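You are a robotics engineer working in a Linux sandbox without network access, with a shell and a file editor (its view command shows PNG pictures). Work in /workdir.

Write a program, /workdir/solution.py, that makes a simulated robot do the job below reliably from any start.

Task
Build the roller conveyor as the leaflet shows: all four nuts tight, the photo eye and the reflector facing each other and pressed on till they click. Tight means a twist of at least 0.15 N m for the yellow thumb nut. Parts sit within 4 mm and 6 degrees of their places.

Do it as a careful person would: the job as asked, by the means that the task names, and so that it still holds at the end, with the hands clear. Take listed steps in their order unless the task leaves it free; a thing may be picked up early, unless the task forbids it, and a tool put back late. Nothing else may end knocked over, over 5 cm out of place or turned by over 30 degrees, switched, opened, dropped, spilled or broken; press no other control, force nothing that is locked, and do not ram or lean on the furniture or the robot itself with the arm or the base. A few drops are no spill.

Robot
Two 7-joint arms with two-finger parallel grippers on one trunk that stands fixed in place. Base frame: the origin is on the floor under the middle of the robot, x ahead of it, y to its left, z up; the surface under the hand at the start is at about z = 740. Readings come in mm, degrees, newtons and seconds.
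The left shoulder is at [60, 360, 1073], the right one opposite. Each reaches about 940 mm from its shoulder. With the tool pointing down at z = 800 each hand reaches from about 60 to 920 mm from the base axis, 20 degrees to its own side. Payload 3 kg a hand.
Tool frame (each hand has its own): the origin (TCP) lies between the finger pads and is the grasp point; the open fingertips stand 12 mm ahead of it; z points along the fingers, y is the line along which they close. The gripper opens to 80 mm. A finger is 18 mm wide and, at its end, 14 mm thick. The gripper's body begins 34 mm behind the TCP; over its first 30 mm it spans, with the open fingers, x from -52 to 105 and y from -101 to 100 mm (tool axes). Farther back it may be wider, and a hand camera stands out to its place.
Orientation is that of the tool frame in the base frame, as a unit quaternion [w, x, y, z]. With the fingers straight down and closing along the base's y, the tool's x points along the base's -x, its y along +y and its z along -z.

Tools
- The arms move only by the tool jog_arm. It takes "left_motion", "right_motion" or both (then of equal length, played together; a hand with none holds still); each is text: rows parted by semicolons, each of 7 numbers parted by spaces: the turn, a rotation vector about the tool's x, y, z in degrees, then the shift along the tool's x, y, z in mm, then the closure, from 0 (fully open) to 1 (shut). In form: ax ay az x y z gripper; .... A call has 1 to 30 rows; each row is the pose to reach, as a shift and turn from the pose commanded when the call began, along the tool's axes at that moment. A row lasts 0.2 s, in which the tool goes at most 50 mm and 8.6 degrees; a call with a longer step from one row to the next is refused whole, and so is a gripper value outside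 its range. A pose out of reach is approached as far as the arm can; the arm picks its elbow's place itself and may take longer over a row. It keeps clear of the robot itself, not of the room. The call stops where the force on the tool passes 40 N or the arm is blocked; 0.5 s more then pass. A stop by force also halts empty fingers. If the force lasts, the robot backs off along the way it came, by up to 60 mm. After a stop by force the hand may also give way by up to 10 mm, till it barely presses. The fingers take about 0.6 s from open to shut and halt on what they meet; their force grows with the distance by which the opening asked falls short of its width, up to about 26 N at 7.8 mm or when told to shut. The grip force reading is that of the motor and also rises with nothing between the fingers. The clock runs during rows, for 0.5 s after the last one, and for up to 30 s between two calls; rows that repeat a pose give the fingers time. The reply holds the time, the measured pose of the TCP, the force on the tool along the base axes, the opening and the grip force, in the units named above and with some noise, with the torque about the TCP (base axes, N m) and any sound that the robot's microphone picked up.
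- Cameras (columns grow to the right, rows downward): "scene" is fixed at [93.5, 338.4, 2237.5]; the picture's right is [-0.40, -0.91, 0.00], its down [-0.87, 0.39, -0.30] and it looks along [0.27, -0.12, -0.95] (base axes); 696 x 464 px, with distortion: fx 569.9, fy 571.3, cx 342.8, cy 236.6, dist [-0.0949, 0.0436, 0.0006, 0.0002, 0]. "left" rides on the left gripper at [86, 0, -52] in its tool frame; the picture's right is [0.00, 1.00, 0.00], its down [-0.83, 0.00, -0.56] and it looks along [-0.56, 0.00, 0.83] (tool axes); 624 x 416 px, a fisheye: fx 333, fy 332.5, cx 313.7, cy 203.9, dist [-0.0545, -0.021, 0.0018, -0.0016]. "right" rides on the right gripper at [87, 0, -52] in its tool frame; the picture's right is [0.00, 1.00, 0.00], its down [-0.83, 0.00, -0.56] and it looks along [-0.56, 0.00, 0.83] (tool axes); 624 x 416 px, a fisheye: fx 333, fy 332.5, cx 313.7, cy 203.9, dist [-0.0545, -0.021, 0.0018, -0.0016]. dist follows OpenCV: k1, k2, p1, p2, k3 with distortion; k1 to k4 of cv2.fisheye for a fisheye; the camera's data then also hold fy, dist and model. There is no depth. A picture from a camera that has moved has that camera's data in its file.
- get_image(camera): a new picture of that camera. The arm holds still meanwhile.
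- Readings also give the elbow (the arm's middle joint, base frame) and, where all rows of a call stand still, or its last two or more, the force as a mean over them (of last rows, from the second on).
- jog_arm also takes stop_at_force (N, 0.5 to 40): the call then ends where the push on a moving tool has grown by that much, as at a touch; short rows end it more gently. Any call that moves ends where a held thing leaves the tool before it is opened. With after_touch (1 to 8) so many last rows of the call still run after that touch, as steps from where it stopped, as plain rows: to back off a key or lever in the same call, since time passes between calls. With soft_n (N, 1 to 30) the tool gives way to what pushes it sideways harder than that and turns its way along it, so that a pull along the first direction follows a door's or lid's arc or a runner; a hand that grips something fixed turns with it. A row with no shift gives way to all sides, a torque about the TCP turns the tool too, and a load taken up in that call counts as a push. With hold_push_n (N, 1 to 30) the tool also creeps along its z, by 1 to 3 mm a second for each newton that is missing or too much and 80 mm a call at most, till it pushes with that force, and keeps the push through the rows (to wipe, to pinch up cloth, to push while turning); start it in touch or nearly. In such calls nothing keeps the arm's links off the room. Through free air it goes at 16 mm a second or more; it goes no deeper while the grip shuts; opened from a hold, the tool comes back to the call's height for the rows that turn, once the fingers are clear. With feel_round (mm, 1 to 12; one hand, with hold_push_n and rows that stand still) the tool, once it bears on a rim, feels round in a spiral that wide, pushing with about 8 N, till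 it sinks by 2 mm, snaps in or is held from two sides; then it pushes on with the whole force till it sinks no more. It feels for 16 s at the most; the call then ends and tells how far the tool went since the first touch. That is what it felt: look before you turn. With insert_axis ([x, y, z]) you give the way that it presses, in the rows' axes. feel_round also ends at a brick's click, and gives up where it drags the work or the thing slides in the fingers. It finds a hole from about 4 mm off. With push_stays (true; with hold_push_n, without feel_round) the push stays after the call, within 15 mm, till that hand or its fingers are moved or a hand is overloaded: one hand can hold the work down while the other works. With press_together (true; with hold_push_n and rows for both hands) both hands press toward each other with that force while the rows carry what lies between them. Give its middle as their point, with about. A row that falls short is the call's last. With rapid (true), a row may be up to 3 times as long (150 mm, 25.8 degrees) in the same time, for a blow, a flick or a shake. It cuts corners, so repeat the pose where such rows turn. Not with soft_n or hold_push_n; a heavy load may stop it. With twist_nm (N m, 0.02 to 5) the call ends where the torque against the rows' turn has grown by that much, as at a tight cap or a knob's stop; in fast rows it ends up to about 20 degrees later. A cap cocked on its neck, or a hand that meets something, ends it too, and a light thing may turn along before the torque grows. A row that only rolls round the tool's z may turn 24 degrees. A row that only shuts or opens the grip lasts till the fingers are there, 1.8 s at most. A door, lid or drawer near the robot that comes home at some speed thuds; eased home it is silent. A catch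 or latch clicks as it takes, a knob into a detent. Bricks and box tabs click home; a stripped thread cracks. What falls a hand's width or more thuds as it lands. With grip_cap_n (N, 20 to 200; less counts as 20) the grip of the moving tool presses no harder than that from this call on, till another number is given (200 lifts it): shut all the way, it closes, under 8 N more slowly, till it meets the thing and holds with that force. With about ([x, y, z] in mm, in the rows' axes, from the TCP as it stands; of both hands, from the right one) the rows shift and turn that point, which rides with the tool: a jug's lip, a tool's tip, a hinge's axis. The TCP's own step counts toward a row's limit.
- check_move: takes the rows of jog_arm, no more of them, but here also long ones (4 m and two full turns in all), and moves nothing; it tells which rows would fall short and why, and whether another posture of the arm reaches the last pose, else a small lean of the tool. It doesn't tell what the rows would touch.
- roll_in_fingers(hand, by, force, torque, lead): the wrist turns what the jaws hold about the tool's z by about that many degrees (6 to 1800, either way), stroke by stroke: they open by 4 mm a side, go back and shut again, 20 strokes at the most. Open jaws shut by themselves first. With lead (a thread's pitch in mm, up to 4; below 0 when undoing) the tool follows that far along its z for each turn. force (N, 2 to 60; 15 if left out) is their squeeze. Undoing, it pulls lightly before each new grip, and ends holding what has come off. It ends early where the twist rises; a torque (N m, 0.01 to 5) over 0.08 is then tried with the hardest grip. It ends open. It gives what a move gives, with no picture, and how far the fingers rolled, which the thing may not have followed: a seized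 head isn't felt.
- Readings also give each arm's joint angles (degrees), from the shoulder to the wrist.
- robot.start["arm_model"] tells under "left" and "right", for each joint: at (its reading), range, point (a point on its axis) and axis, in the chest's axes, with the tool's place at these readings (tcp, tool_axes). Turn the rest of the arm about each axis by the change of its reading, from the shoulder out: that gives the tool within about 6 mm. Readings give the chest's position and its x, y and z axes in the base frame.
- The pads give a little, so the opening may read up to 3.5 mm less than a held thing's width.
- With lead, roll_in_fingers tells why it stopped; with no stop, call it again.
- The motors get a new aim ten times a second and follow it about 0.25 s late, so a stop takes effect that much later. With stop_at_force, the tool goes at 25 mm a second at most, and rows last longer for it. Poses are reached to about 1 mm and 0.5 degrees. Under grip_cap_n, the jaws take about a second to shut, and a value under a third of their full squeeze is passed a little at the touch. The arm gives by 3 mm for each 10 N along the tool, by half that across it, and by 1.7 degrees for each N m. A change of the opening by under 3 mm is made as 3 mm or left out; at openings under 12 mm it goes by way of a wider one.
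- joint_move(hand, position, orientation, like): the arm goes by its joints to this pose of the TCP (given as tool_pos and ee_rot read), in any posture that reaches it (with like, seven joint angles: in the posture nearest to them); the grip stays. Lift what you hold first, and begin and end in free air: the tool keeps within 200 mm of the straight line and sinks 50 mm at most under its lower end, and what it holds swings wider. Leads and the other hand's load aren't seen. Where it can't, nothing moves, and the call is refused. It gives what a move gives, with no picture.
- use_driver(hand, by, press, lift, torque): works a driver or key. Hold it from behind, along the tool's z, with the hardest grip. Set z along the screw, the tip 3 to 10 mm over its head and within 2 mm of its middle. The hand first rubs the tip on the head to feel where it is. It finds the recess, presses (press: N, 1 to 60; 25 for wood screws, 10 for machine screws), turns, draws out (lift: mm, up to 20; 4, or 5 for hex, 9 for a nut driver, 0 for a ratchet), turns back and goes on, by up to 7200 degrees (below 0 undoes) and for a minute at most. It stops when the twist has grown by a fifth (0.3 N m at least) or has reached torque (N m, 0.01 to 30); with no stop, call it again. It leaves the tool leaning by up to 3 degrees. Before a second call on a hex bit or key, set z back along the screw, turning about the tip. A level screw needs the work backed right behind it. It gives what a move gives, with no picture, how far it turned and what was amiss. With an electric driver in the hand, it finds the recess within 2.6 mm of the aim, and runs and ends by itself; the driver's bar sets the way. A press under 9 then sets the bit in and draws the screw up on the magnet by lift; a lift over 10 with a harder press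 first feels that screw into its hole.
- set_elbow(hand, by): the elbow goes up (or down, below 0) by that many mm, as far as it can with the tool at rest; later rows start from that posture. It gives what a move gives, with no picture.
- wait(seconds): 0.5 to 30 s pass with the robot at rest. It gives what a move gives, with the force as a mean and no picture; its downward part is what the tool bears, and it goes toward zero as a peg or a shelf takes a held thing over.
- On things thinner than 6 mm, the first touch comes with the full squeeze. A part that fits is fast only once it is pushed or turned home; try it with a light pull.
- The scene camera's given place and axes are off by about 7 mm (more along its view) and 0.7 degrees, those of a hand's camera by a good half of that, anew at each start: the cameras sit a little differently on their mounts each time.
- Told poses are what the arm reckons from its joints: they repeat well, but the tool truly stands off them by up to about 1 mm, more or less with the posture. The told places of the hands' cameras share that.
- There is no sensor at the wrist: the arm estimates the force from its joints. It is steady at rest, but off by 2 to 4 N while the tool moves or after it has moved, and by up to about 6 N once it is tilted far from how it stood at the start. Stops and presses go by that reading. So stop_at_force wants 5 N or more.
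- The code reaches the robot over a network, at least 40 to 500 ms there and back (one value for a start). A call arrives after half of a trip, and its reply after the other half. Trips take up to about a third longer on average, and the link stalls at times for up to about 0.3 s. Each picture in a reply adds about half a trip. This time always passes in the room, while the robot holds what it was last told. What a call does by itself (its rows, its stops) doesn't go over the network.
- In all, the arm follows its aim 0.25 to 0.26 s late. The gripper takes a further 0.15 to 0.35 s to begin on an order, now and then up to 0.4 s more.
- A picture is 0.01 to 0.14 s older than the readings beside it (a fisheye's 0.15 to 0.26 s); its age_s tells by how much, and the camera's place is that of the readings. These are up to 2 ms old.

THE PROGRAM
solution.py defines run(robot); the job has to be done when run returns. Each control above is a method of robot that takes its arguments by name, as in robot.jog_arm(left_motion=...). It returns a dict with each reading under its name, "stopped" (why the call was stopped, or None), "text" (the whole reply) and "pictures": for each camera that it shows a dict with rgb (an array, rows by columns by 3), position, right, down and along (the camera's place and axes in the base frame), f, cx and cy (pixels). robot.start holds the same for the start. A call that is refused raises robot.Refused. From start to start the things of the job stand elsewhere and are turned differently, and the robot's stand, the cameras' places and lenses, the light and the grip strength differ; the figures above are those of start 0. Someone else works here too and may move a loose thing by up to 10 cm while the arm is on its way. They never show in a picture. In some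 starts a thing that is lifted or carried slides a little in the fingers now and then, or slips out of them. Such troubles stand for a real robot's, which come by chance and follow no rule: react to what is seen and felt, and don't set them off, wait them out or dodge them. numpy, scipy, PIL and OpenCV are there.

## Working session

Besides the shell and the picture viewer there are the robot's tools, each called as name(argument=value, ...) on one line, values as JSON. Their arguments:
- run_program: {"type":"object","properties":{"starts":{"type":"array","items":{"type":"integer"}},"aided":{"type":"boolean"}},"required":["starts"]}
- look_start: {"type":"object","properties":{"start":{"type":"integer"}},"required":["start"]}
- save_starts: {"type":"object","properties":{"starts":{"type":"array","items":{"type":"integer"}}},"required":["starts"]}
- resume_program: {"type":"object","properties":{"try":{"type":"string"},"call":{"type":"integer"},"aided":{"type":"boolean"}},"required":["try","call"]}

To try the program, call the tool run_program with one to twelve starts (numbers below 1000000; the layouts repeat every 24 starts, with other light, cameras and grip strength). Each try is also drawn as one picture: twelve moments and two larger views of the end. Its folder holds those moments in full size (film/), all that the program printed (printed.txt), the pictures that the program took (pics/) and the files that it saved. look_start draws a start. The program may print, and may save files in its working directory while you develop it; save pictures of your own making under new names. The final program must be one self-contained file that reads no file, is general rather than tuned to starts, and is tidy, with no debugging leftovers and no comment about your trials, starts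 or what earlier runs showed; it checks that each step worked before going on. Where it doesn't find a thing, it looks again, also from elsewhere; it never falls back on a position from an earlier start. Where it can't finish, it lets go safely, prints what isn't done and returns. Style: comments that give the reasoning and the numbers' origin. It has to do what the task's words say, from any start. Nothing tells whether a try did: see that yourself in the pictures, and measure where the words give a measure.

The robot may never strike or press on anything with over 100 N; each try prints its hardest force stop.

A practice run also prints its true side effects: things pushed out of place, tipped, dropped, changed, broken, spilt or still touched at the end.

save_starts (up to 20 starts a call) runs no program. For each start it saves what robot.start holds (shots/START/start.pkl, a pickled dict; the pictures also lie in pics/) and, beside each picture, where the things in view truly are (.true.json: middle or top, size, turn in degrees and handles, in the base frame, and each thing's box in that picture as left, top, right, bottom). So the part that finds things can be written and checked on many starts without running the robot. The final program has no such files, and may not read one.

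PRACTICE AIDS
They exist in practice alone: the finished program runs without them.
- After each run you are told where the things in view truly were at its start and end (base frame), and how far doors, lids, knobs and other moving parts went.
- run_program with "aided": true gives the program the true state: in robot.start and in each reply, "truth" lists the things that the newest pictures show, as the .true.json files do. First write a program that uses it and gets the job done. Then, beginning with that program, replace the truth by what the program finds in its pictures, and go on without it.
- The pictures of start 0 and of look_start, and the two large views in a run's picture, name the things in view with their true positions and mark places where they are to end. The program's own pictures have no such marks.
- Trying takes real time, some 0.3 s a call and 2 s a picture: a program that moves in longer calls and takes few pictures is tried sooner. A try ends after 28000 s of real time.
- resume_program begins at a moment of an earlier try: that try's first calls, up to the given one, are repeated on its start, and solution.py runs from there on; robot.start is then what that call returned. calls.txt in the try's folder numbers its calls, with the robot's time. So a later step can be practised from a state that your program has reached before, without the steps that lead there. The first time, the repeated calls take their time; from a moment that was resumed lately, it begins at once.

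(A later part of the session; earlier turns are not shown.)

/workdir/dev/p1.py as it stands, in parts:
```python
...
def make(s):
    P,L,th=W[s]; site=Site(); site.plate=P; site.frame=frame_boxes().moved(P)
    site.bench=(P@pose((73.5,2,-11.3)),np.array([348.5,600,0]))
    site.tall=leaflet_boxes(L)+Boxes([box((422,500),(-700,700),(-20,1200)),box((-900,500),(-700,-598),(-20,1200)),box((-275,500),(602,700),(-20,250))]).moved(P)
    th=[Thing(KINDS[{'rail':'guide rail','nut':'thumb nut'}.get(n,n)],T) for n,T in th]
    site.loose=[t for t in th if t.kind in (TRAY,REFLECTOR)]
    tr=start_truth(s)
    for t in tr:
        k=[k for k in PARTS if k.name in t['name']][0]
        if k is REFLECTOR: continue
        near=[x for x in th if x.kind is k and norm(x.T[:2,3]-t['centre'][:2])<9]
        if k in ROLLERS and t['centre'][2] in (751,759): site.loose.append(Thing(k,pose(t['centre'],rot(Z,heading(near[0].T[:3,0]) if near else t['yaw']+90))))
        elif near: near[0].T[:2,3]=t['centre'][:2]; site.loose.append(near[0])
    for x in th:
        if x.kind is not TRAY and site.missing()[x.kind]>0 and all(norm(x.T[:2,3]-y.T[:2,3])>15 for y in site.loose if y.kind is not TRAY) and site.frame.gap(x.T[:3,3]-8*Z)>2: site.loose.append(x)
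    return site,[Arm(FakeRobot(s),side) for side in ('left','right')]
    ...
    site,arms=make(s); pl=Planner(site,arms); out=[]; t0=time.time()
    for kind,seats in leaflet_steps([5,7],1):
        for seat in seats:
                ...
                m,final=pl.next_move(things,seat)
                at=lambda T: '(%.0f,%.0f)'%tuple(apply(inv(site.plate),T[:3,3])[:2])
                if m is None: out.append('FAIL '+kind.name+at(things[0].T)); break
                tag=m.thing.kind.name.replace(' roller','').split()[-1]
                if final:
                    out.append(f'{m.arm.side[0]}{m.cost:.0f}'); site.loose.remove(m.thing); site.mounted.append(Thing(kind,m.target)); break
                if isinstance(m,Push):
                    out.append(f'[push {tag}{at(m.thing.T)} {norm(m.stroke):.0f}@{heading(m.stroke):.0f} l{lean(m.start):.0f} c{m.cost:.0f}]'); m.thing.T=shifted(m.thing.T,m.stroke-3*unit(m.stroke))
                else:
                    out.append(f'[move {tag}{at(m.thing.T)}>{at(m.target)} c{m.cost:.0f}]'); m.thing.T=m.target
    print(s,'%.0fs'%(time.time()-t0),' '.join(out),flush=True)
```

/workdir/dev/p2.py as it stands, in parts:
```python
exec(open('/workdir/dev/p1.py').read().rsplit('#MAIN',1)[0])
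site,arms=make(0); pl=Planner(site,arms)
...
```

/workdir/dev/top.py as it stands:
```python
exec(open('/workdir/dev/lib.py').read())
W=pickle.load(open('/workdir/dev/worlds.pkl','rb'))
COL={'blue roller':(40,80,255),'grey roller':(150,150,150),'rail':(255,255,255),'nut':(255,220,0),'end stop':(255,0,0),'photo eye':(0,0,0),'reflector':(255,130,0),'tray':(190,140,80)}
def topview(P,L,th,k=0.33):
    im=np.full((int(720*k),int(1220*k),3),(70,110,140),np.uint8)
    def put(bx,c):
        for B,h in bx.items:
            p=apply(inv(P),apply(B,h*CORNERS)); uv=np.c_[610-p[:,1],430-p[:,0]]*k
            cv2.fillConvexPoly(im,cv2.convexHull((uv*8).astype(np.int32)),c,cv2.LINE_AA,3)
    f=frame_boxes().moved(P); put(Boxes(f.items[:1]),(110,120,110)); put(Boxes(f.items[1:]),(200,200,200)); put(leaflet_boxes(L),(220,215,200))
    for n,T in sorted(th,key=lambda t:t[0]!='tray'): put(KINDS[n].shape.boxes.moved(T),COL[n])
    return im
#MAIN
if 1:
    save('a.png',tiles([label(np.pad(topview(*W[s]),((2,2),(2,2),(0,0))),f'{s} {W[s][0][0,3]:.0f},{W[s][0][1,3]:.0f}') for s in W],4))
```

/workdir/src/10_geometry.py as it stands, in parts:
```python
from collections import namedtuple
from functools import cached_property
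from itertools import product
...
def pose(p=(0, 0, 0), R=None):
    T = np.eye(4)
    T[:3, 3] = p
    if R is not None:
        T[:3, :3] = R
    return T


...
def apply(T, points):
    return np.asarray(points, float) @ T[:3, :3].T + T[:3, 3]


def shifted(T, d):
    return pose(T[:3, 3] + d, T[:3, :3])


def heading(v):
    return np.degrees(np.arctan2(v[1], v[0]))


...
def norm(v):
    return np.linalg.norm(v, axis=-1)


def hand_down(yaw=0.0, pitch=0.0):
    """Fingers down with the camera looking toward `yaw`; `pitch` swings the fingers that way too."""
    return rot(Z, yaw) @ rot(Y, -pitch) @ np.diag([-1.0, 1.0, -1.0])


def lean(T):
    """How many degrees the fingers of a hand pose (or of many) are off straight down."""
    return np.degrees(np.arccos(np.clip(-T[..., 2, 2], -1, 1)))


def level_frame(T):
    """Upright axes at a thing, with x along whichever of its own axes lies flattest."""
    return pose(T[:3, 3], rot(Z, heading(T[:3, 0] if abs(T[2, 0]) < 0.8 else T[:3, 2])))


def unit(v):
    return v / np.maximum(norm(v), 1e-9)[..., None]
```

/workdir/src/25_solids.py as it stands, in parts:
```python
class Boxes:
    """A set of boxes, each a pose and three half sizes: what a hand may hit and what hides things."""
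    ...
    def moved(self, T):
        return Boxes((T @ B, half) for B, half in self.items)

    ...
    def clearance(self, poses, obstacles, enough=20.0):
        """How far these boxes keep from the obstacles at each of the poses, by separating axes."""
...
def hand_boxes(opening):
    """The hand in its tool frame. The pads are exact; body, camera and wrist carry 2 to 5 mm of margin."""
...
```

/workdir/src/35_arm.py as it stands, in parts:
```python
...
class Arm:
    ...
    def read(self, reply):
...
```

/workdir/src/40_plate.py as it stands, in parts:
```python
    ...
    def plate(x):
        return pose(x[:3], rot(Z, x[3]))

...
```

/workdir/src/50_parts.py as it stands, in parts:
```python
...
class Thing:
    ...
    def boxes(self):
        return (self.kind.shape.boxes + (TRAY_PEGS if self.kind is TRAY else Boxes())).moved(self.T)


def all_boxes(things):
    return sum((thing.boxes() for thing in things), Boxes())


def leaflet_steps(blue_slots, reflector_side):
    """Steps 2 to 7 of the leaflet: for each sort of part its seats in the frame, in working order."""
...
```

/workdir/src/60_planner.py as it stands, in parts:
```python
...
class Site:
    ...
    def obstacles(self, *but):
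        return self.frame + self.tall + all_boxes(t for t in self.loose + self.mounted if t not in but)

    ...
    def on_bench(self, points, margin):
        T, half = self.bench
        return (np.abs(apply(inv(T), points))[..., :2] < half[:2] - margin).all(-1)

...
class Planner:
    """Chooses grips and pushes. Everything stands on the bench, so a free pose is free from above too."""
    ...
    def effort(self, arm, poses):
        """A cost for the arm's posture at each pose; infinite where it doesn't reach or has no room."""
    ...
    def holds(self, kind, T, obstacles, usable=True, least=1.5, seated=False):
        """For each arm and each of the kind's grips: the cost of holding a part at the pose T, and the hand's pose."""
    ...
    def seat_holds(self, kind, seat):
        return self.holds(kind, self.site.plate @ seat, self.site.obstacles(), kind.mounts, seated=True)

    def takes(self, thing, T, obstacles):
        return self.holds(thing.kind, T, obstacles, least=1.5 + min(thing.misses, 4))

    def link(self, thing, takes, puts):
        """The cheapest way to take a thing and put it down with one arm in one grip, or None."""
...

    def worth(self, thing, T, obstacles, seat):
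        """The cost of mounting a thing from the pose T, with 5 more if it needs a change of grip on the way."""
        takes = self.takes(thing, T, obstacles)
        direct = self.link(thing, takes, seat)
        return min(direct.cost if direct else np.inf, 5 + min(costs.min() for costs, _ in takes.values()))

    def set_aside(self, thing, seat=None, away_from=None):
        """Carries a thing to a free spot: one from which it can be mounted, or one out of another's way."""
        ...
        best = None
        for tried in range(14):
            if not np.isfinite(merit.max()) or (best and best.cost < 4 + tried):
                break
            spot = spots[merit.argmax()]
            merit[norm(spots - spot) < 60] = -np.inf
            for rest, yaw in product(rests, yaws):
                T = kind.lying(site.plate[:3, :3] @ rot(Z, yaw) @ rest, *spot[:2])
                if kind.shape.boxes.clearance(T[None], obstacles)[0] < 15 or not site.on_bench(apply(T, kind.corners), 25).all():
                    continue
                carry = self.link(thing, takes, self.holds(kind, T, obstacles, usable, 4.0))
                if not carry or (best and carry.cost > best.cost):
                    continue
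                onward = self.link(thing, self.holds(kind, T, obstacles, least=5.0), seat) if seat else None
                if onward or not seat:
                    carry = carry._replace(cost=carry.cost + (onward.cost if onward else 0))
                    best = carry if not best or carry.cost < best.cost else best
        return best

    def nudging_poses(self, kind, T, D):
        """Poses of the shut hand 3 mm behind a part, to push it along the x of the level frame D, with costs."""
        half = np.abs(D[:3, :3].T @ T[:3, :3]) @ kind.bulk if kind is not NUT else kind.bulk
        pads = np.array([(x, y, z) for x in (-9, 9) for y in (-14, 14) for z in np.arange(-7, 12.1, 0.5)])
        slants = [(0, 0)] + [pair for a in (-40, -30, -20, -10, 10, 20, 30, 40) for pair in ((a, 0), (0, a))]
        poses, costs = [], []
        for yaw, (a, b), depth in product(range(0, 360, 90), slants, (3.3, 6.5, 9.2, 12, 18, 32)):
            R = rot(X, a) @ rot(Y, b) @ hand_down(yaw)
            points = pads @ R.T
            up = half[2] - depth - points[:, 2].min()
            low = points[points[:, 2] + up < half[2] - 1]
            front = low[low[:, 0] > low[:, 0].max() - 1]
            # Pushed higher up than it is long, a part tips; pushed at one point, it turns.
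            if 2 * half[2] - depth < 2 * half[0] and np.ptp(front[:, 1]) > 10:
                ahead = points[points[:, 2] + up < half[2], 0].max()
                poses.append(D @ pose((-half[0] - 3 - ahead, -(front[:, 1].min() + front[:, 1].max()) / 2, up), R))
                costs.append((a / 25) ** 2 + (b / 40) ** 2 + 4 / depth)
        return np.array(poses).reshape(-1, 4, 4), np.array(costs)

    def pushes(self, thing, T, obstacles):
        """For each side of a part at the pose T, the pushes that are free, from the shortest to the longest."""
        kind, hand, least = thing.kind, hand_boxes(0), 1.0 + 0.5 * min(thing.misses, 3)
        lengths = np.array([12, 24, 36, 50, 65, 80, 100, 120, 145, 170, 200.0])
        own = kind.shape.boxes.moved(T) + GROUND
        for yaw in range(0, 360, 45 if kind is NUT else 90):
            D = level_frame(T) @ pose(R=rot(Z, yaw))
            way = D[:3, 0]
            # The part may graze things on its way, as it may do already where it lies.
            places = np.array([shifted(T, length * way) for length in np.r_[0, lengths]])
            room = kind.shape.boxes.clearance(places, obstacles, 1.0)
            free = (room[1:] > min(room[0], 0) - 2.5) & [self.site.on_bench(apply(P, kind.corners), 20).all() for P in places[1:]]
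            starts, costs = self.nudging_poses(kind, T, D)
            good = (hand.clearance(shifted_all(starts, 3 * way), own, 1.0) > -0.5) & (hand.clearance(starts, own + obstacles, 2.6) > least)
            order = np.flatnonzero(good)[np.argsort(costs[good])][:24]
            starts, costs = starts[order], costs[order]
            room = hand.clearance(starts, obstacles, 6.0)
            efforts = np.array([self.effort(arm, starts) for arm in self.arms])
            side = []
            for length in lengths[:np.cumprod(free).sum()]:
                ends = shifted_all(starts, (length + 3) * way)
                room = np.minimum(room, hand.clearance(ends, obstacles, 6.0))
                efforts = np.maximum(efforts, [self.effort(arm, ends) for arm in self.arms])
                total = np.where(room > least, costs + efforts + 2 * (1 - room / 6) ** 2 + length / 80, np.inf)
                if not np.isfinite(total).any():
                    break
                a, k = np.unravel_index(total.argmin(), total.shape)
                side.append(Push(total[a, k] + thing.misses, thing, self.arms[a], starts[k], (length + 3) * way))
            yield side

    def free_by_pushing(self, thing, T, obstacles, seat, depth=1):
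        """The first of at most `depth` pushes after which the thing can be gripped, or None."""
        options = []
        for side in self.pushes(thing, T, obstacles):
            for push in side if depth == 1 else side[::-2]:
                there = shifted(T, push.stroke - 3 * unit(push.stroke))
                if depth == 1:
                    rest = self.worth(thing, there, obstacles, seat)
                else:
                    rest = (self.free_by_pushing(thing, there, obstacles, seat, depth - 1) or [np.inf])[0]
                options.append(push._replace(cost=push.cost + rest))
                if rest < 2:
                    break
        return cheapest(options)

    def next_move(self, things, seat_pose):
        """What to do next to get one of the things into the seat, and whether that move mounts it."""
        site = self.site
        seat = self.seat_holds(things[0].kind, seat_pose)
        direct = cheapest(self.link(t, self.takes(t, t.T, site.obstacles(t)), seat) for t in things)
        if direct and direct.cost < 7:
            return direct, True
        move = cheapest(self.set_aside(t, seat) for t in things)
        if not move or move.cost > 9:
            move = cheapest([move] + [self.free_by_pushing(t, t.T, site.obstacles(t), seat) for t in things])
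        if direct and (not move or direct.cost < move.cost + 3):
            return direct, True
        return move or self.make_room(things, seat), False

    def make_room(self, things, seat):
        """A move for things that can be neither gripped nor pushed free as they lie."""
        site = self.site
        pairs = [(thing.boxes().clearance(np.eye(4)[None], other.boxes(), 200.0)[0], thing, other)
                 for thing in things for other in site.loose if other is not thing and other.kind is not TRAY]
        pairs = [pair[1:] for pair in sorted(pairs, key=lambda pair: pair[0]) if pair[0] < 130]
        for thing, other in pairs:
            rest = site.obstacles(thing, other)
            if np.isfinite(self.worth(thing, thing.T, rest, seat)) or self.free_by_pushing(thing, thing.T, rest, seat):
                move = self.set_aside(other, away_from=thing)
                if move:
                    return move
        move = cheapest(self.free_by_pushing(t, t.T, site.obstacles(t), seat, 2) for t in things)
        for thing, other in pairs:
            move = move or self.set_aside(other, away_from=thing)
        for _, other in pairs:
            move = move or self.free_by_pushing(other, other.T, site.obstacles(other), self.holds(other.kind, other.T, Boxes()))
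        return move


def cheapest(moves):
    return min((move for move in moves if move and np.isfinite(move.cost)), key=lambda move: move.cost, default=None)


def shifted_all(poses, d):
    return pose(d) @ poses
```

View /workdir/view/a.png

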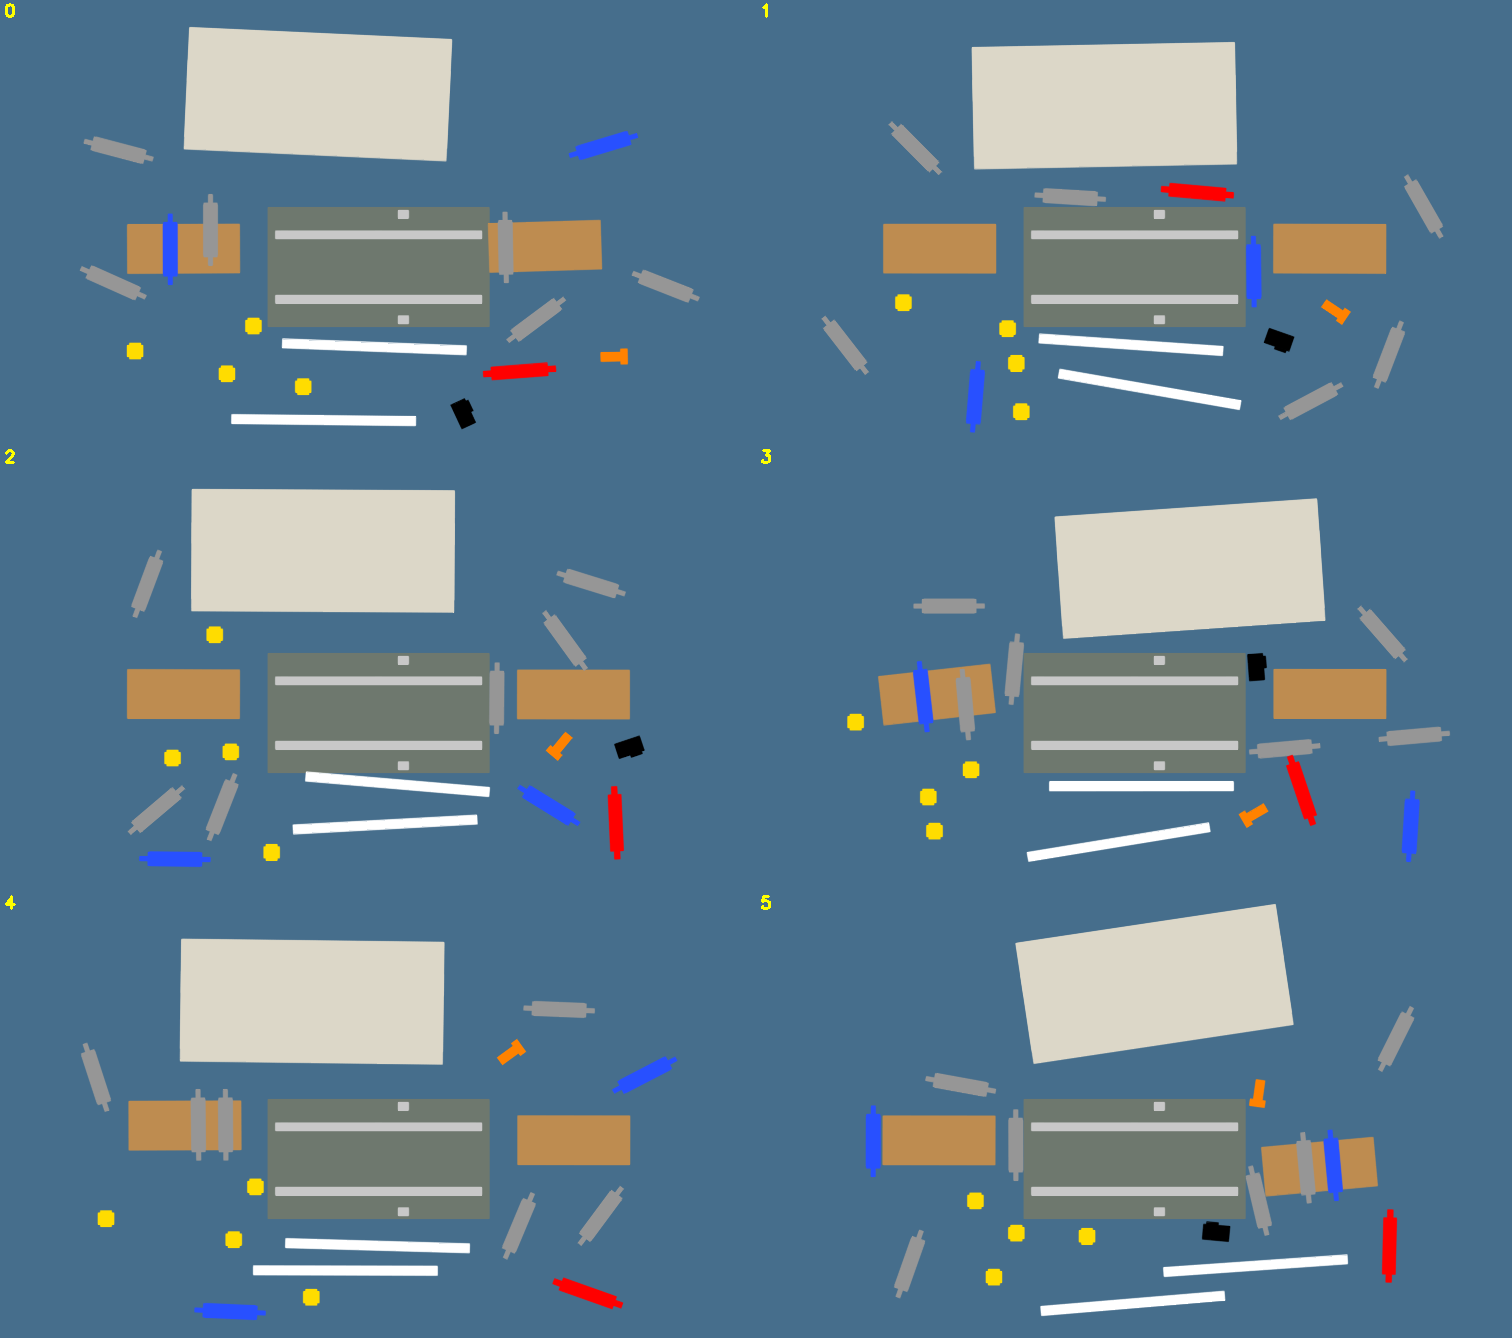

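```bash
cd /workdir; cat > dev/sub.py <<'EOF'
def sub(path,old,new,count=1):
    path=path if '/' in path else '/workdir/src/'+[f for f in __import__('os').listdir('/workdir/src') if f.startswith(path)][0]
    s=open(path).read(); assert old in s,(path,old); open(path,'w').write(s.replace(old,new,count))
EOF
python - <<'EOF'
exec(open('/workdir/dev/sub.py').read())
sub('60','''        pads = np.array([(x, y, z) for x in (-9, 9) for y in (-14, 14) for z in np.arange(-7, 12.1, 0.5)])
''','''        pads = np.array(list(product(np.linspace(-9, 9, 13), np.linspace(-14, 14, 15), np.linspace(-7, 12, 20))))
''')
sub('60','''        if not move or move.cost > 9:
            move = cheapest([move] + [self.free_by_pushing(t, t.T, site.obstacles(t), seat) for t in things])
''','''        if not move or move.cost > 9:
            pushes = [self.free_by_pushing(t, t.T, site.obstacles(t), seat) for t in things]
            # A push has to bring a gain, or a thing might go to and fro.
            move = cheapest([move] + [p for p in pushes if p and p.cost < self.worth(p.thing, p.thing.T, site.obstacles(p.thing), seat)])
''')
sub('60','''                if kind.shape.boxes.clearance(T[None], obstacles)[0] < 15 or not site.on_bench(apply(T, kind.corners), 25).all():
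                    continue
''','''                if (kind.shape.boxes.clearance(T[None], obstacles)[0] < 15 or not site.on_bench(apply(T, kind.corners), 25).all()
                        or away_from and kind.shape.boxes.clearance(T[None], away_from.boxes(), 140.0)[0] < 140):
                    continue
''')
sub('/workdir/dev/p1.py','Thing(kind,m.target)','Thing(kind,site.plate@seat)')
EOF
export OMP_NUM_THREADS=1 OPENBLAS_NUM_THREADS=1; (timeout 550 python dev/p1.py 0 1 2 3 4 5 6 7 8 9 10 11 > /tmp/a.txt &  timeout 550 python dev/p1.py 12 13 14 15 16 17 19 20 21 22 23 > /tmp/b.txt; wait); cat /tmp/a.txt /tmp/b.txt
```

```text
0 10s r0 l1 l0 r0 l1 l1 l1 [push grey(32,-205) 39@1 l0 c3] r1 r0 [push rail(-129,7) 53@178 l20 c3] l0 r0 r0 l0 l0 l0 r5 r5
1 30s r0 [push blue(-7,-192) 123@-179 l10 c4] l1 r0 l0 l0 l0 r0 [push stop(121,-101) 68@-95 l10 c3] FAIL grey roller(113,104) r1 [push rail(-125,6) 53@176 l20 c3] l0 l0 r0 r0 l0 r2 r5 r7
2 9s r0 r0 r0 r0 l0 r1 l1 [push grey(24,-191) 68@-0 l10 c3] r1 l0 [push rail(-115,-31) 103@-95 l20 c6] r2 l0 r0 l0 l0 r0 r4 r6
3 27s l1 r1 l0 r0 r0 l1 r2 [push grey(71,194) 15@-5 l10 c3] l2 r1 [push rail(-118,-11) 53@180 l30 c6] l0 r0 r0 r0 l0 l0 [move reflector(-163,-193)>(-180,0) c4] r4 [push eye(74,-196) 27@4 l20 c10] [push eye(98,-194) 53@-86 l20 c8] [move eye(102,-244)>(-180,-60) c5] l5
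4 10s r0 r0 l0 r0 l1 l1 l2 [move grey(55,247)>(-90,-255) c3] l0 r0 [push rail(-140,2) 39@178 l10 c2] l0 r0 r0 l1 [move nut(-45,199)>(-180,-75) c5] l0 l0 [move reflector(171,-213)>(-180,-0) c4] r4 -
5 14s r1 [push blue(29,422) 27@90 l0 c1] l0 l0 r0 r0 l1 [push grey(-67,-200) 15@-167 l20 c3] l1 [push grey(23,192) 68@0 l10 c4] l1 l0 r1 r0 r0 r0 l0 r1 r5 [move eye(-119,-131)>(-180,135) c8] l4
6 8s l0 [push blue(44,-199) 39@-4 l10 c3] r1 r0 l0 l0 l1 l2 r2 l0 [push rail(-131,10) 53@174 l20 c3] l0 r0 r0 l0 [move nut(-0,211)>(-180,-0) c2] r0 l0 - -
7 12s r1 r1 r0 r0 l0 r0 l2 [move grey(58,-219)>(-120,255) c2] r0 l0 [push rail(-142,23) 27@-176 l10 c2] l1 r0 r0 l0 FAIL thumb nut(111,129) l0 [move reflector(-90,-370)>(-180,-0) c5] r4 l5
8 8s l0 r1 r0 l1 l1 l1 [push grey(-22,193) 123@1 l10 c4] l1 - l0 [push rail(-122,37) 53@179 l20 c3] l0 r0 l0 r0 r0 l0 [move reflector(-122,-195)>(-180,0) c4] r4 r5
9 17s r0 l1 l0 r0 l0 r1 [push grey(17,-211) 53@-0 l10 c4] r2 [push grey(52,201) 15@17 l40 c7] l2 l0 [push rail(-133,5) 39@-179 l20 c2] l0 l0 l0 l0 l0 l0 r5 -
10 45s l1 r1 r0 l0 l1 [push grey(27,-255) 39@-12 l10 c2] r1 [push grey(36,-213) 27@-12 l10 c3] r2 [push grey(4,222) 53@7 l10 c4] l2 r1 [move eye(-95,-242)>(-105,285) c0] [push rail(-105,-52) 103@-90 l30 c7] r1 l0 r0 r0 r0 r0 FAIL reflector(-252,-122) [move eye(-105,285)>(-180,-0) c5] r4
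11 7s l0 l1 l0 l0 r1 l1 r2 [push grey(-110,-75) 103@-89 l30 c8] l2 l0 l1 l0 l0 r0 r0 l0 r5 r7
```

```bash
cd /workdir; cat /tmp/b.txt; export OMP_NUM_THREADS=1 OPENBLAS_NUM_THREADS=1; timeout 100 python dev/p1.py 13; free -m; nproc; ps aux --sort=-%cpu | head -5
```

```text
13 9s l0 l1 r0 r0 l0 r0 l3 [push grey(151,-504) 15@97 l10 c2] r1 r0 [push rail(-127,53) 53@-177 l20 c3] r0 l0 r0 r0 l0 r0 [move reflector(-220,-293)>(-180,-0) c4] r4 r5
               total        used        free      shared  buff/cache   available
Mem:            3984         321        3598          13         285        3662
Swap:              0           0           0
1
USER       PID %CPU %MEM    VSZ   RSS TTY      STAT START   TIME COMMAND
root         1  0.4  0.3  65184 13328 ?        S<Ll 06:29   0:29 /process_api --firecracker-init --addr 0.0.0.0:2024 --max-ws-buffer-size 32768 --block-local-connections --log-vsock-port 5002 --control-vsock-port 5001 --listen-vsock-port 2024 --tcp-readiness-only --auth-required
root       675  0.2  0.0      0     0 ?        I    06:29   0:19 [kdamond.0]
root        15  0.0  0.0      0     0 ?        R    06:29   0:03 [rcu_preempt]
```

```bash
cd /workdir; cat > dev/p2.py <<'EOF'
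exec(open('/workdir/dev/p1.py').read().rsplit('#MAIN',1)[0])
def setup(s,kind,at,upto):
    site,arms=make(s); pl=Planner(site,arms)
    t=[t for t in site.loose if t.kind is kind and norm(apply(inv(site.plate),t.T[:3,3])[:2]-at)<12][0]
    for k,seats in leaflet_steps([5,7],1)[:upto]:
        site.loose=[x for x in site.loose if x.kind is not k or x is t]
        site.mounted+=[Thing(k,site.plate@S) for S in seats]
    return site,arms,pl,t
def why(site,pl,t):
    kind=t.kind; hand=hand_boxes(0); obstacles=site.obstacles(t); own=kind.shape.boxes.moved(t.T)+GROUND
    for yaw in range(0,360,45 if kind is NUT else 90):
        D=level_frame(t.T)@pose(R=rot(Z,yaw)); starts,costs=pl.nudging_poses(kind,t.T,D)
        a=hand.clearance(shifted_all(starts,3*D[:3,0]),own,1.0)>-0.5; b=hand.clearance(starts,own+obstacles,2.6)
        places=np.array([shifted(t.T,l*D[:3,0]) for l in (0,12,24,50,100,150)])
        print(round(heading(D[:3,0])),len(starts),a.sum(),(a&(b>1)).sum(),b[a].max() if a.any() else None,kind.shape.boxes.clearance(places,obstacles,1.0))
    for side in pl.pushes(t,t.T,obstacles): print([(round(norm(p.stroke)),round(p.cost,1)) for p in side])
site,arms,pl,t=setup(1,GREY_ROLLER,(113,104),2); why(site,pl,t)
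site,arms,pl,t=setup(7,NUT,(111,129),3); why(site,pl,t)
site,arms,pl,t=setup(10,REFLECTOR,(-252,-122),5); print(t.T); tk=pl.takes(t,t.T,site.obstacles(t)); print([tk[a][0].min() for a in arms]); seat=pl.seat_holds(REFLECTOR,leaflet_steps([5,7],1)[5][1][0]); 
for a in arms: 
    k=np.flatnonzero(np.isfinite(seat[a][0])); print(a.side,[(round(seat[a][0][i],1),seat[a][1][i][:3,2].round(1).tolist()) for i in k[:40]])
EOF
python dev/p2.py
```

```text
86 382 128 2 2.5061059517131192 [1. 1. 1. 1. 1. 1.]
176 382 237 0 -0.3576905422522466 [  1.    -8.18 -11.8  -11.8  -11.8  -11.8 ]
-94 382 128 10 2.6 [ 1.    1.    1.    0.71 -2.38 -5.47]
-4 382 237 7 2.6 [  1.     1.     1.   -12.8  -21.87 -21.71]
[]
[]
[(15, np.float64(2.8)), (27, np.float64(2.9)), (39, np.float64(3.1)), (53, np.float64(3.4)), (68, np.float64(3.7)), (83, np.float64(4.1)), (103, np.float64(5.1))]
[(15, np.float64(1.6)), (27, np.float64(1.8)), (39, np.float64(3.0))]
0 384 191 0 0.9781983713698585 [  1.     1.     1.     1.   -16.   -15.85]
45 384 0 0 None [  1.     1.     1.     1.   -14.95   1.  ]
90 384 191 4 2.6 [1. 1. 1. 1. 1. 1.]
135 384 0 0 None [ 1.   -5.38 -7.22 -7.22  1.   -8.  ]
-180 384 191 0 0.8166182083546963 [ 1.   -7.22 -7.22 -7.22 -7.22 -7.22]
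-135 384 0 0 None [ 1.   -5.38 -7.22 -7.22 -7.22 -7.22]
-90 384 191 4 2.6 [1. 1. 1. 1. 1. 1.]
-45 384 0 0 None [  1.     1.     1.     1.   -13.65 -15.98]
[]
[]
[]
[]
[]
[]
[]
[]
[[  -0.96    0.      0.28  413.67]
 [  -0.28   -0.     -0.96 -167.97]
 [  -0.     -1.      0.    751.98]
 [   0.      0.      0.      1.  ]]
[np.float64(6.919537384712426e-08), np.float64(0.19661572382978235)]
left [(np.float64(0.9), [0.0, -0.5, -0.9]), (np.float64(0.4), [0.0, -0.3, -1.0]), (np.float64(0.1), [0.3, 0.0, -1.0]), (np.float64(0.7), [0.5, 0.0, -0.9]), (np.float64(2.3), [0.7, 0.0, -0.7]), (np.float64(1.2), [0.0, -0.5, -0.9]), (np.float64(0.8), [0.0, -0.3, -1.0]), (np.float64(0.5), [0.3, 0.0, -1.0]), (np.float64(1.1), [0.5, 0.0, -0.9]), (np.float64(2.6), [0.7, 0.0, -0.7]), (np.float64(5.1), [0.9, 0.0, -0.5]), (np.float64(1.9), [0.0, -0.3, -1.0]), (np.float64(1.1), [0.0, -0.5, -0.9]), (np.float64(0.7), [0.5, 0.0, -0.9]), (np.float64(0.1), [0.3, 0.0, -1.0]), (np.float64(2.3), [0.0, -0.3, -1.0]), (np.float64(1.4), [0.0, -0.5, -0.9]), (np.float64(1.1), [0.5, 0.0, -0.9]), (np.float64(0.5), [0.3, 0.0, -1.0])]
right [(np.float64(4.4), [0.0, -0.5, -0.9]), (np.float64(2.2), [0.0, -0.3, -1.0]), (np.float64(1.3), [0.0, -0.0, -1.0]), (np.float64(0.4), [-0.0, 0.3, -1.0]), (np.float64(0.9), [-0.0, 0.5, -0.9]), (np.float64(0.0), [-0.0, -0.0, -1.0]), (np.float64(0.1), [0.3, 0.0, -1.0]), (np.float64(0.9), [0.5, 0.0, -0.9]), (np.float64(3.0), [0.7, 0.0, -0.7]), (np.float64(4.6), [0.0, -0.5, -0.9]), (np.float64(2.6), [0.0, -0.3, -1.0]), (np.float64(1.7), [0.0, -0.0, -1.0]), (np.float64(0.8), [-0.0, 0.3, -1.0]), (np.float64(1.3), [-0.0, 0.5, -0.9]), (np.float64(2.6), [-0.0, 0.7, -0.7]), (np.float64(0.4), [-0.0, -0.0, -1.0]), (np.float64(0.5), [0.3, 0.0, -1.0]), (np.float64(1.3), [0.5, 0.0, -0.9]), (np.float64(3.9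), [0.7, 0.0, -0.7]), (np.float64(5.6), [0.9, 0.0, -0.5]), (np.float64(2.2), [-0.0, 0.7, -0.7]), (np.float64(0.9), [-0.0, 0.5, -0.9]), (np.float64(0.2), [-0.0, 0.3, -1.0]), (np.float64(0.0), [-0.0, 0.0, -1.0]), (np.float64(0.2), [0.0, -0.3, -1.0]), (np.float64(1.0), [0.0, -0.5, -0.9]), (np.float64(0.9), [0.5, 0.0, -0.9]), (np.float64(0.1), [0.3, 0.0, -1.0]), (np.float64(0.0), [0.0, 0.0, -1.0]), (np.float64(0.5), [-0.3, -0.0, -1.0]), (np.float64(2.5), [-0.0, 0.7, -0.7]), (np.float64(1.3), [-0.0, 0.5, -0.9]), (np.float64(0.6), [-0.0, 0.3, -1.0]), (np.float64(0.4), [-0.0, 0.0, -1.0]), (np.float64(0.6), [0.0, -0.3, -1.0]), (np.float64(1.2), [0.0, -0.5, -0.9]), (np.float64(1.3), [0.5, 0.0, -0.9]), (np.float64(0.5), [0.3, 0.0, -1.0]), (np.float64(0.4), [0.0, 0.0, -1.0]), (np.float64(0.9), [-0.3, -0.0, -1.0])]
```

```bash
cd /workdir; python - <<'EOF'
exec(open('/workdir/dev/sub.py').read())
s=open('src/60_planner.py').read()
a=s.index('    def nudging_poses'); b=s.index('    def pushes')
s=s[:a]+s[b:]
s=s.replace('''            starts, costs = self.nudging_poses(kind, T, D)
            good = (hand.clearance(shifted_all(starts, 3 * way), own, 1.0) > -0.5) & (hand.clearance(starts, own + obstacles, 2.6) > least)
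            order = np.flatnonzero(good)[np.argsort(costs[good])][:24]
            starts, costs = starts[order], costs[order]
            room = hand.clearance(starts, obstacles, 6.0)
            efforts = np.array([self.effort(arm, starts) for arm in self.arms])
            side = []
''','''            if not free[0]:
                continue
            starts, costs = pushing_poses(*(kind.bulk if kind is NUT else np.abs(D[:3, :3].T @ T[:3, :3]) @ kind.bulk).round(1))
            starts = D @ starts
            good = hand.clearance(starts, obstacles, 2.6) > least
            good[good] = hand.clearance(starts[good], own, 1.1) > 1
            good[good] = hand.clearance(shifted_all(starts[good], 3 * way), own, 0.0) > -0.5
            starts, costs = starts[good], costs[good]
            efforts = np.array([self.effort(arm, starts) for arm in self.arms])
            best = np.argsort(costs + efforts.min(0))[:40]
            starts, costs, efforts = starts[best], costs[best], efforts[:, best]
            room, side = hand.clearance(starts, obstacles, 6.0), []
''')
s=s.replace('''def cheapest(moves):''','''@cache
def pushing_poses(length, width, height):
    """Poses of the shut hand 3 mm behind a box of these half sizes, to push it along x, with their costs."""
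    pads = np.array(list(product(np.linspace(-9, 9, 13), np.linspace(-14, 14, 15), np.linspace(-7, 12, 20))))
    slants = (0, -10, 10, -20, 20, -30, 30, -40, 40)
    poses, costs = [], []
    for yaw, sideways, forward in product(range(0, 360, 90), slants[:7], slants):
        R = rot(X, sideways) @ rot(Y, forward) @ hand_down(yaw)
        points = pads @ R.T
        # The least depth still clears the plate behind a rail; pushed higher up than it is long, a part tips.
        for depth in (d for d in (3.3, 6.5, 9.2, 17, 32) if 2 < 2 * height - d < 2 * length):
            up = height - depth - points[:, 2].min()
            low = points[points[:, 2] + up < height]
            front = low[low[:, 0] > low[:, 0].max() - 1, 1]
            if np.ptp(front) > min(10, width):          # pushed at one point, it would turn
                poses.append(pose((-length - 3 - low[:, 0].max(), -(front.min() + front.max()) / 2, up), R))
                costs.append((sideways / 25) ** 2 + (forward / 40) ** 2 + 4 / depth)
    return np.array(poses).reshape(-1, 4, 4), np.array(costs)


def cheapest(moves):''')
s=s.replace('''        return move or self.make_room(things, seat), False

    def make_room(self, things, seat):
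        """A move for things that can be neither gripped nor pushed free as they lie."""
        site = self.site
''','''        return move, False

    def precaution(self, kind, seats):
        """A move that frees a thing which would be boxed in once the parts of this step are in their seats."""
        site = self.site
        later = site.obstacles(*(t for t in site.loose if t.kind is not TRAY)) + all_boxes(Thing(kind, site.plate @ S) for S in seats)
        for thing in site.loose:
            if thing.kind is not TRAY and not self.obtainable(thing, later):
                move = self.set_aside(thing) or self.free_by_pushing(thing, thing.T, site.obstacles(thing))
                if move:
                    return move
        return None

    def obtainable(self, thing, obstacles):
        return np.isfinite(self.worth(thing, thing.T, obstacles)) or self.free_by_pushing(thing, thing.T, obstacles)

    def make_room(self, things):
        """A move for things that can be neither gripped nor pushed free as they lie."""
        site = self.site
''')
s=s.replace('''            rest = site.obstacles(thing, other)
            if np.isfinite(self.worth(thing, thing.T, rest, seat)) or self.free_by_pushing(thing, thing.T, rest, seat):
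                move = self.set_aside(other, away_from=thing)
                if move:
                    return move
        move = cheapest(self.free_by_pushing(t, t.T, site.obstacles(t), seat, 2) for t in things)
        for thing, other in pairs:
            move = move or self.set_aside(other, away_from=thing)
        for _, other in pairs:
            move = move or self.free_by_pushing(other, other.T, site.obstacles(other), self.holds(other.kind, other.T, Boxes()))
        return move
''','''            move = self.obtainable(thing, site.obstacles(thing, other)) and self.set_aside(other, away_from=thing)
            if move:
                return move
        move = None
        for thing in things:
            move = move or self.free_by_pushing(thing, thing.T, site.obstacles(thing), depth=2)
        for thing, other in pairs:
            move = move or self.set_aside(other, away_from=thing)
        for _, other in pairs:
            if not np.isfinite(self.worth(other, other.T, site.obstacles(other))):
                move = move or self.free_by_pushing(other, other.T, site.obstacles(other))
        return move
''')
s=s.replace('''    def worth(self, thing, T, obstacles, seat):
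        """The cost of mounting a thing from the pose T, with 5 more if it needs a change of grip on the way."""
        takes = self.takes(thing, T, obstacles)
        direct = self.link(thing, takes, seat)
        return min(direct.cost if direct else np.inf, 5 + min(costs.min() for costs, _ in takes.values()))
''','''    def worth(self, thing, T, obstacles, seat=None):
        """The cost of taking a thing at the pose T, and of mounting it: 5 more if that needs a change of grip."""
        takes = self.takes(thing, T, obstacles)
        taking = min(costs.min() for costs, _ in takes.values())
        direct = self.link(thing, takes, seat) if seat else None
        return min(direct.cost if direct else np.inf, taking + (5 if seat else 0))
''')
s=s.replace('def free_by_pushing(self, thing, T, obstacles, seat, depth=1)','def free_by_pushing(self, thing, T, obstacles, seat=None, depth=1)')
s=s.replace('side[::-2]','side[::-3]')
open('src/60_planner.py','w').write(s)
sub('10','import cached_property','import cache, cached_property')
s=open('dev/p1.py').read()
a=s.index('    for kind,seats in leaflet_steps'); 
s=s[:a]+'''    at=lambda T: '(%.0f,%.0f)'%tuple(apply(inv(site.plate),T[:3,3])[:2])
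    def do(m,pre=''):
        tag=pre+m.thing.kind.name.replace(' roller','').split()[-1]
        if isinstance(m,Push):
            out.append(f'[push {tag}{at(m.thing.T)} {norm(m.stroke):.0f}@{heading(m.stroke):.0f} l{lean(m.start):.0f} c{m.cost:.0f}]'); m.thing.T=shifted(m.thing.T,m.stroke-3*unit(m.stroke))
        else:
            out.append(f'[move {tag}{at(m.thing.T)}>{at(m.target)} c{m.cost:.0f}]'); m.thing.T=m.target
    for kind,seats in leaflet_steps([5,7],1):
        for k in range(4):
            m=pl.precaution(kind,seats)
            if not m: break
            do(m,'PRE ')
        for seat in seats:
            for k in range(5):
                things=[t for t in site.loose if t.kind is kind]
                if not things: out.append('-'); break
                m,final=pl.next_move(things,seat); pre=''
                if not m: m=pl.make_room(things); pre='ROOM '
                if m is None: out.append('FAIL '+kind.name+at(things[0].T)); site.loose.remove(things[0]); break
                if final:
                    out.append(f'{m.arm.side[0]}{m.cost:.0f}'); site.loose.remove(m.thing); site.mounted.append(Thing(kind,site.plate@seat)); break
                do(m,pre)
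    print(s,'%.0fs'%(time.time()-t0),' '.join(out),flush=True)
'''
s=s.replace("site.frame.gap(x.T[:3,3]-8*Z)>2:","site.frame.gap(x.T[:3,3]-8*Z)>2 and all_boxes(y for y in site.loose if y.kind is not TRAY).gap(x.T[:3,3])>8:")
open('dev/p1.py','w').write(s)
EOF
export OMP_NUM_THREADS=1 OPENBLAS_NUM_THREADS=1; (timeout 550 python dev/p1.py 1 7 10 3 5 > /tmp/a.txt &  timeout 550 python dev/p1.py 12 14 15 16 17 19 20 21 22 23 > /tmp/b.txt; wait); cat /tmp/a.txt /tmp/b.txt
```

```text
1 58s r0 [push blue(-7,-192) 123@-179 l10 c4] l1 r0 l0 l0 l0 r0 [push ROOM grey(113,104) 123@86 l22 c7] [push grey(120,224) 68@86 l10 c3] l1 r1 [push rail(-125,6) 53@176 l22 c3] l0 l0 r0 r0 l0 [push stop(121,-101) 68@-95 l10 c4] r2 r5 r7
7 28s r1 r1 r0 r0 l0 r0 l2 [move grey(58,-219)>(-120,255) c2] r0 l0 [push rail(-142,23) 27@-176 l14 c2] l1 r0 r0 l0 FAIL thumb nut(111,129) l0 [move reflector(-90,-370)>(-180,-0) c5] r4 l5
10 60s l1 r1 r0 l0 l1 [push grey(27,-255) 39@-12 l10 c2] r1 [push grey(36,-213) 68@-102 l14 c3] r1 [push grey(4,222) 53@7 l10 c4] l2 r1 [move ROOM eye(-95,-242)>(-105,285) c0] [push rail(-105,-52) 103@-90 l20 c5] r1 l0 r0 r0 r0 r0 FAIL reflector(-252,-122) [move eye(-105,285)>(-180,-0) c5] r4
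3 45s l1 r1 l0 r0 r0 l1 r2 [push grey(71,194) 15@-5 l10 c3] l2 r1 [push rail(-118,-11) 53@180 l22 c4] l0 r0 r0 r0 l0 [push PRE eye(74,-196) 39@4 l20 c4] l0 [move reflector(-163,-193)>(-180,0) c4] r4 [move eye(110,-193)>(-180,60) c6] l5
5 27s r1 [push blue(29,422) 27@90 l0 c1] l0 l0 r0 r0 l1 [push grey(-67,-200) 15@-167 l20 c2] l1 [push grey(23,192) 68@0 l10 c4] l1 l0 r1 r0 r0 r0 l0 r1 r5 [move eye(-119,-131)>(-180,135) c8] l4
12 172s l0 r1 r0 r0 r0 l1 r1 [push grey(-123,58) 123@91 l14 c4] r1 l0 [push rail(-141,13) 27@-179 l14 c2] l1 r0 r0 r0 l0 l1 [push reflector(-19,-216) 83@-150 l22 c8] [move ROOM eye(-138,-202)>(-180,0) c0] [push ROOM reflector(-89,-256) 27@30 l0 c1] [push ROOM reflector(-68,-244) 15@30 l0 c2] [push ROOM reflector(-57,-238) 39@120 l0 c3] [move eye(-180,0)>(-180,-75) c5] l5
14 23s r0 l1 r0 l0 l0 l1 r1 l1 l0 [push rail(-127,18) 39@-173 l22 c4] l1 l0 r0 l0 l0 r0 r7 r5
15 24s l0 [move ROOM grey(219,-309)>(-90,330) c2] FAIL blue roller(130,-139) r0 r0 l0 l0 l1 l2 r1 [push rail(-115,15) 68@176 l20 c4] l0 l0 r0 r0 [move nut(138,139)>(-180,-0) c2] r0 l0 r4 [move eye(61,-475)>(-180,0) c5] r4
16 79s r0 r0 l0 l0 r0 r1 l1 l2 [push PRE nut(123,62) 27@90 l14 c4] [move PRE nut(123,86)>(-90,255) c2] l0 [move ROOM nut(-166,197)>(210,-240) c0] [move ROOM nut(-90,255)>(-90,330) c0] [move ROOM reflector(-233,-130)>(-180,315) c0] [move ROOM eye(-232,-201)>(-225,-240) c7] FAIL guide rail(-105,18) l0 r0 l0 FAIL thumb nut(118,-90) r0 [move reflector(-180,315)>(-180,-0) c4] r4 l0
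17 22s l0 r0 l0 r0 l0 l1 r2 r2 l0 l2 l0 r0 r0 l1 l0 [push reflector(-129,-88) 68@-114 l31 c8] [move reflector(-155,-148)>(-180,0) c4] r4 [push eye(23,-196) 103@3 l30 c9] [move eye(123,-192)>(-180,-0) c5] r5
19 25s l1 [move blue(-42,-503)>(-210,135) c3] r0 r0 r0 l0 r1 r3 [push grey(35,205) 123@-178 l10 c3] r1 l0 [push rail(-136,24) 39@-180 l14 c2] l0 l0 r0 l0 FAIL thumb nut(113,4) r0 [move reflector(-164,-420)>(-180,-0) c4] r3 r4
20 89s r0 r0 r0 r0 l0 l1 l1 r3 r0 r1 r0 r0 r0 FAIL thumb nut(63,478) l0 [move reflector(-143,-323)>(-180,-0) c5] r4 r6
21 67s r1 [push blue(3,-197) 103@-174 l10 c3] l1 r0 l0 l0 l1 l3 [push grey(21,199) 83@169 l10 c4] r2 l0 [push rail(-127,5) 53@178 l22 c3] l0 l0 r0 r0 [move nut(243,197)>(-180,-75) c4] l0 r0 [move reflector(-122,-472)>(-180,-0) c4] r4 [push ROOM eye(-163,-363) 123@-1 l20 c2] [push ROOM eye(-43,-366) 15@-1 l0 c1] r9
22 30s l0 r0 r0 r0 l0 r1 [move grey(54,228)>(0,-315) c5] r0 [push grey(-115,61) 203@92 l14 c5] l1 l1 [push rail(-153,106) 15@179 l0 c2] r1 l0 r0 r0 [move nut(-109,-85)>(-180,135) c8] r0 l0 r6 r6
```

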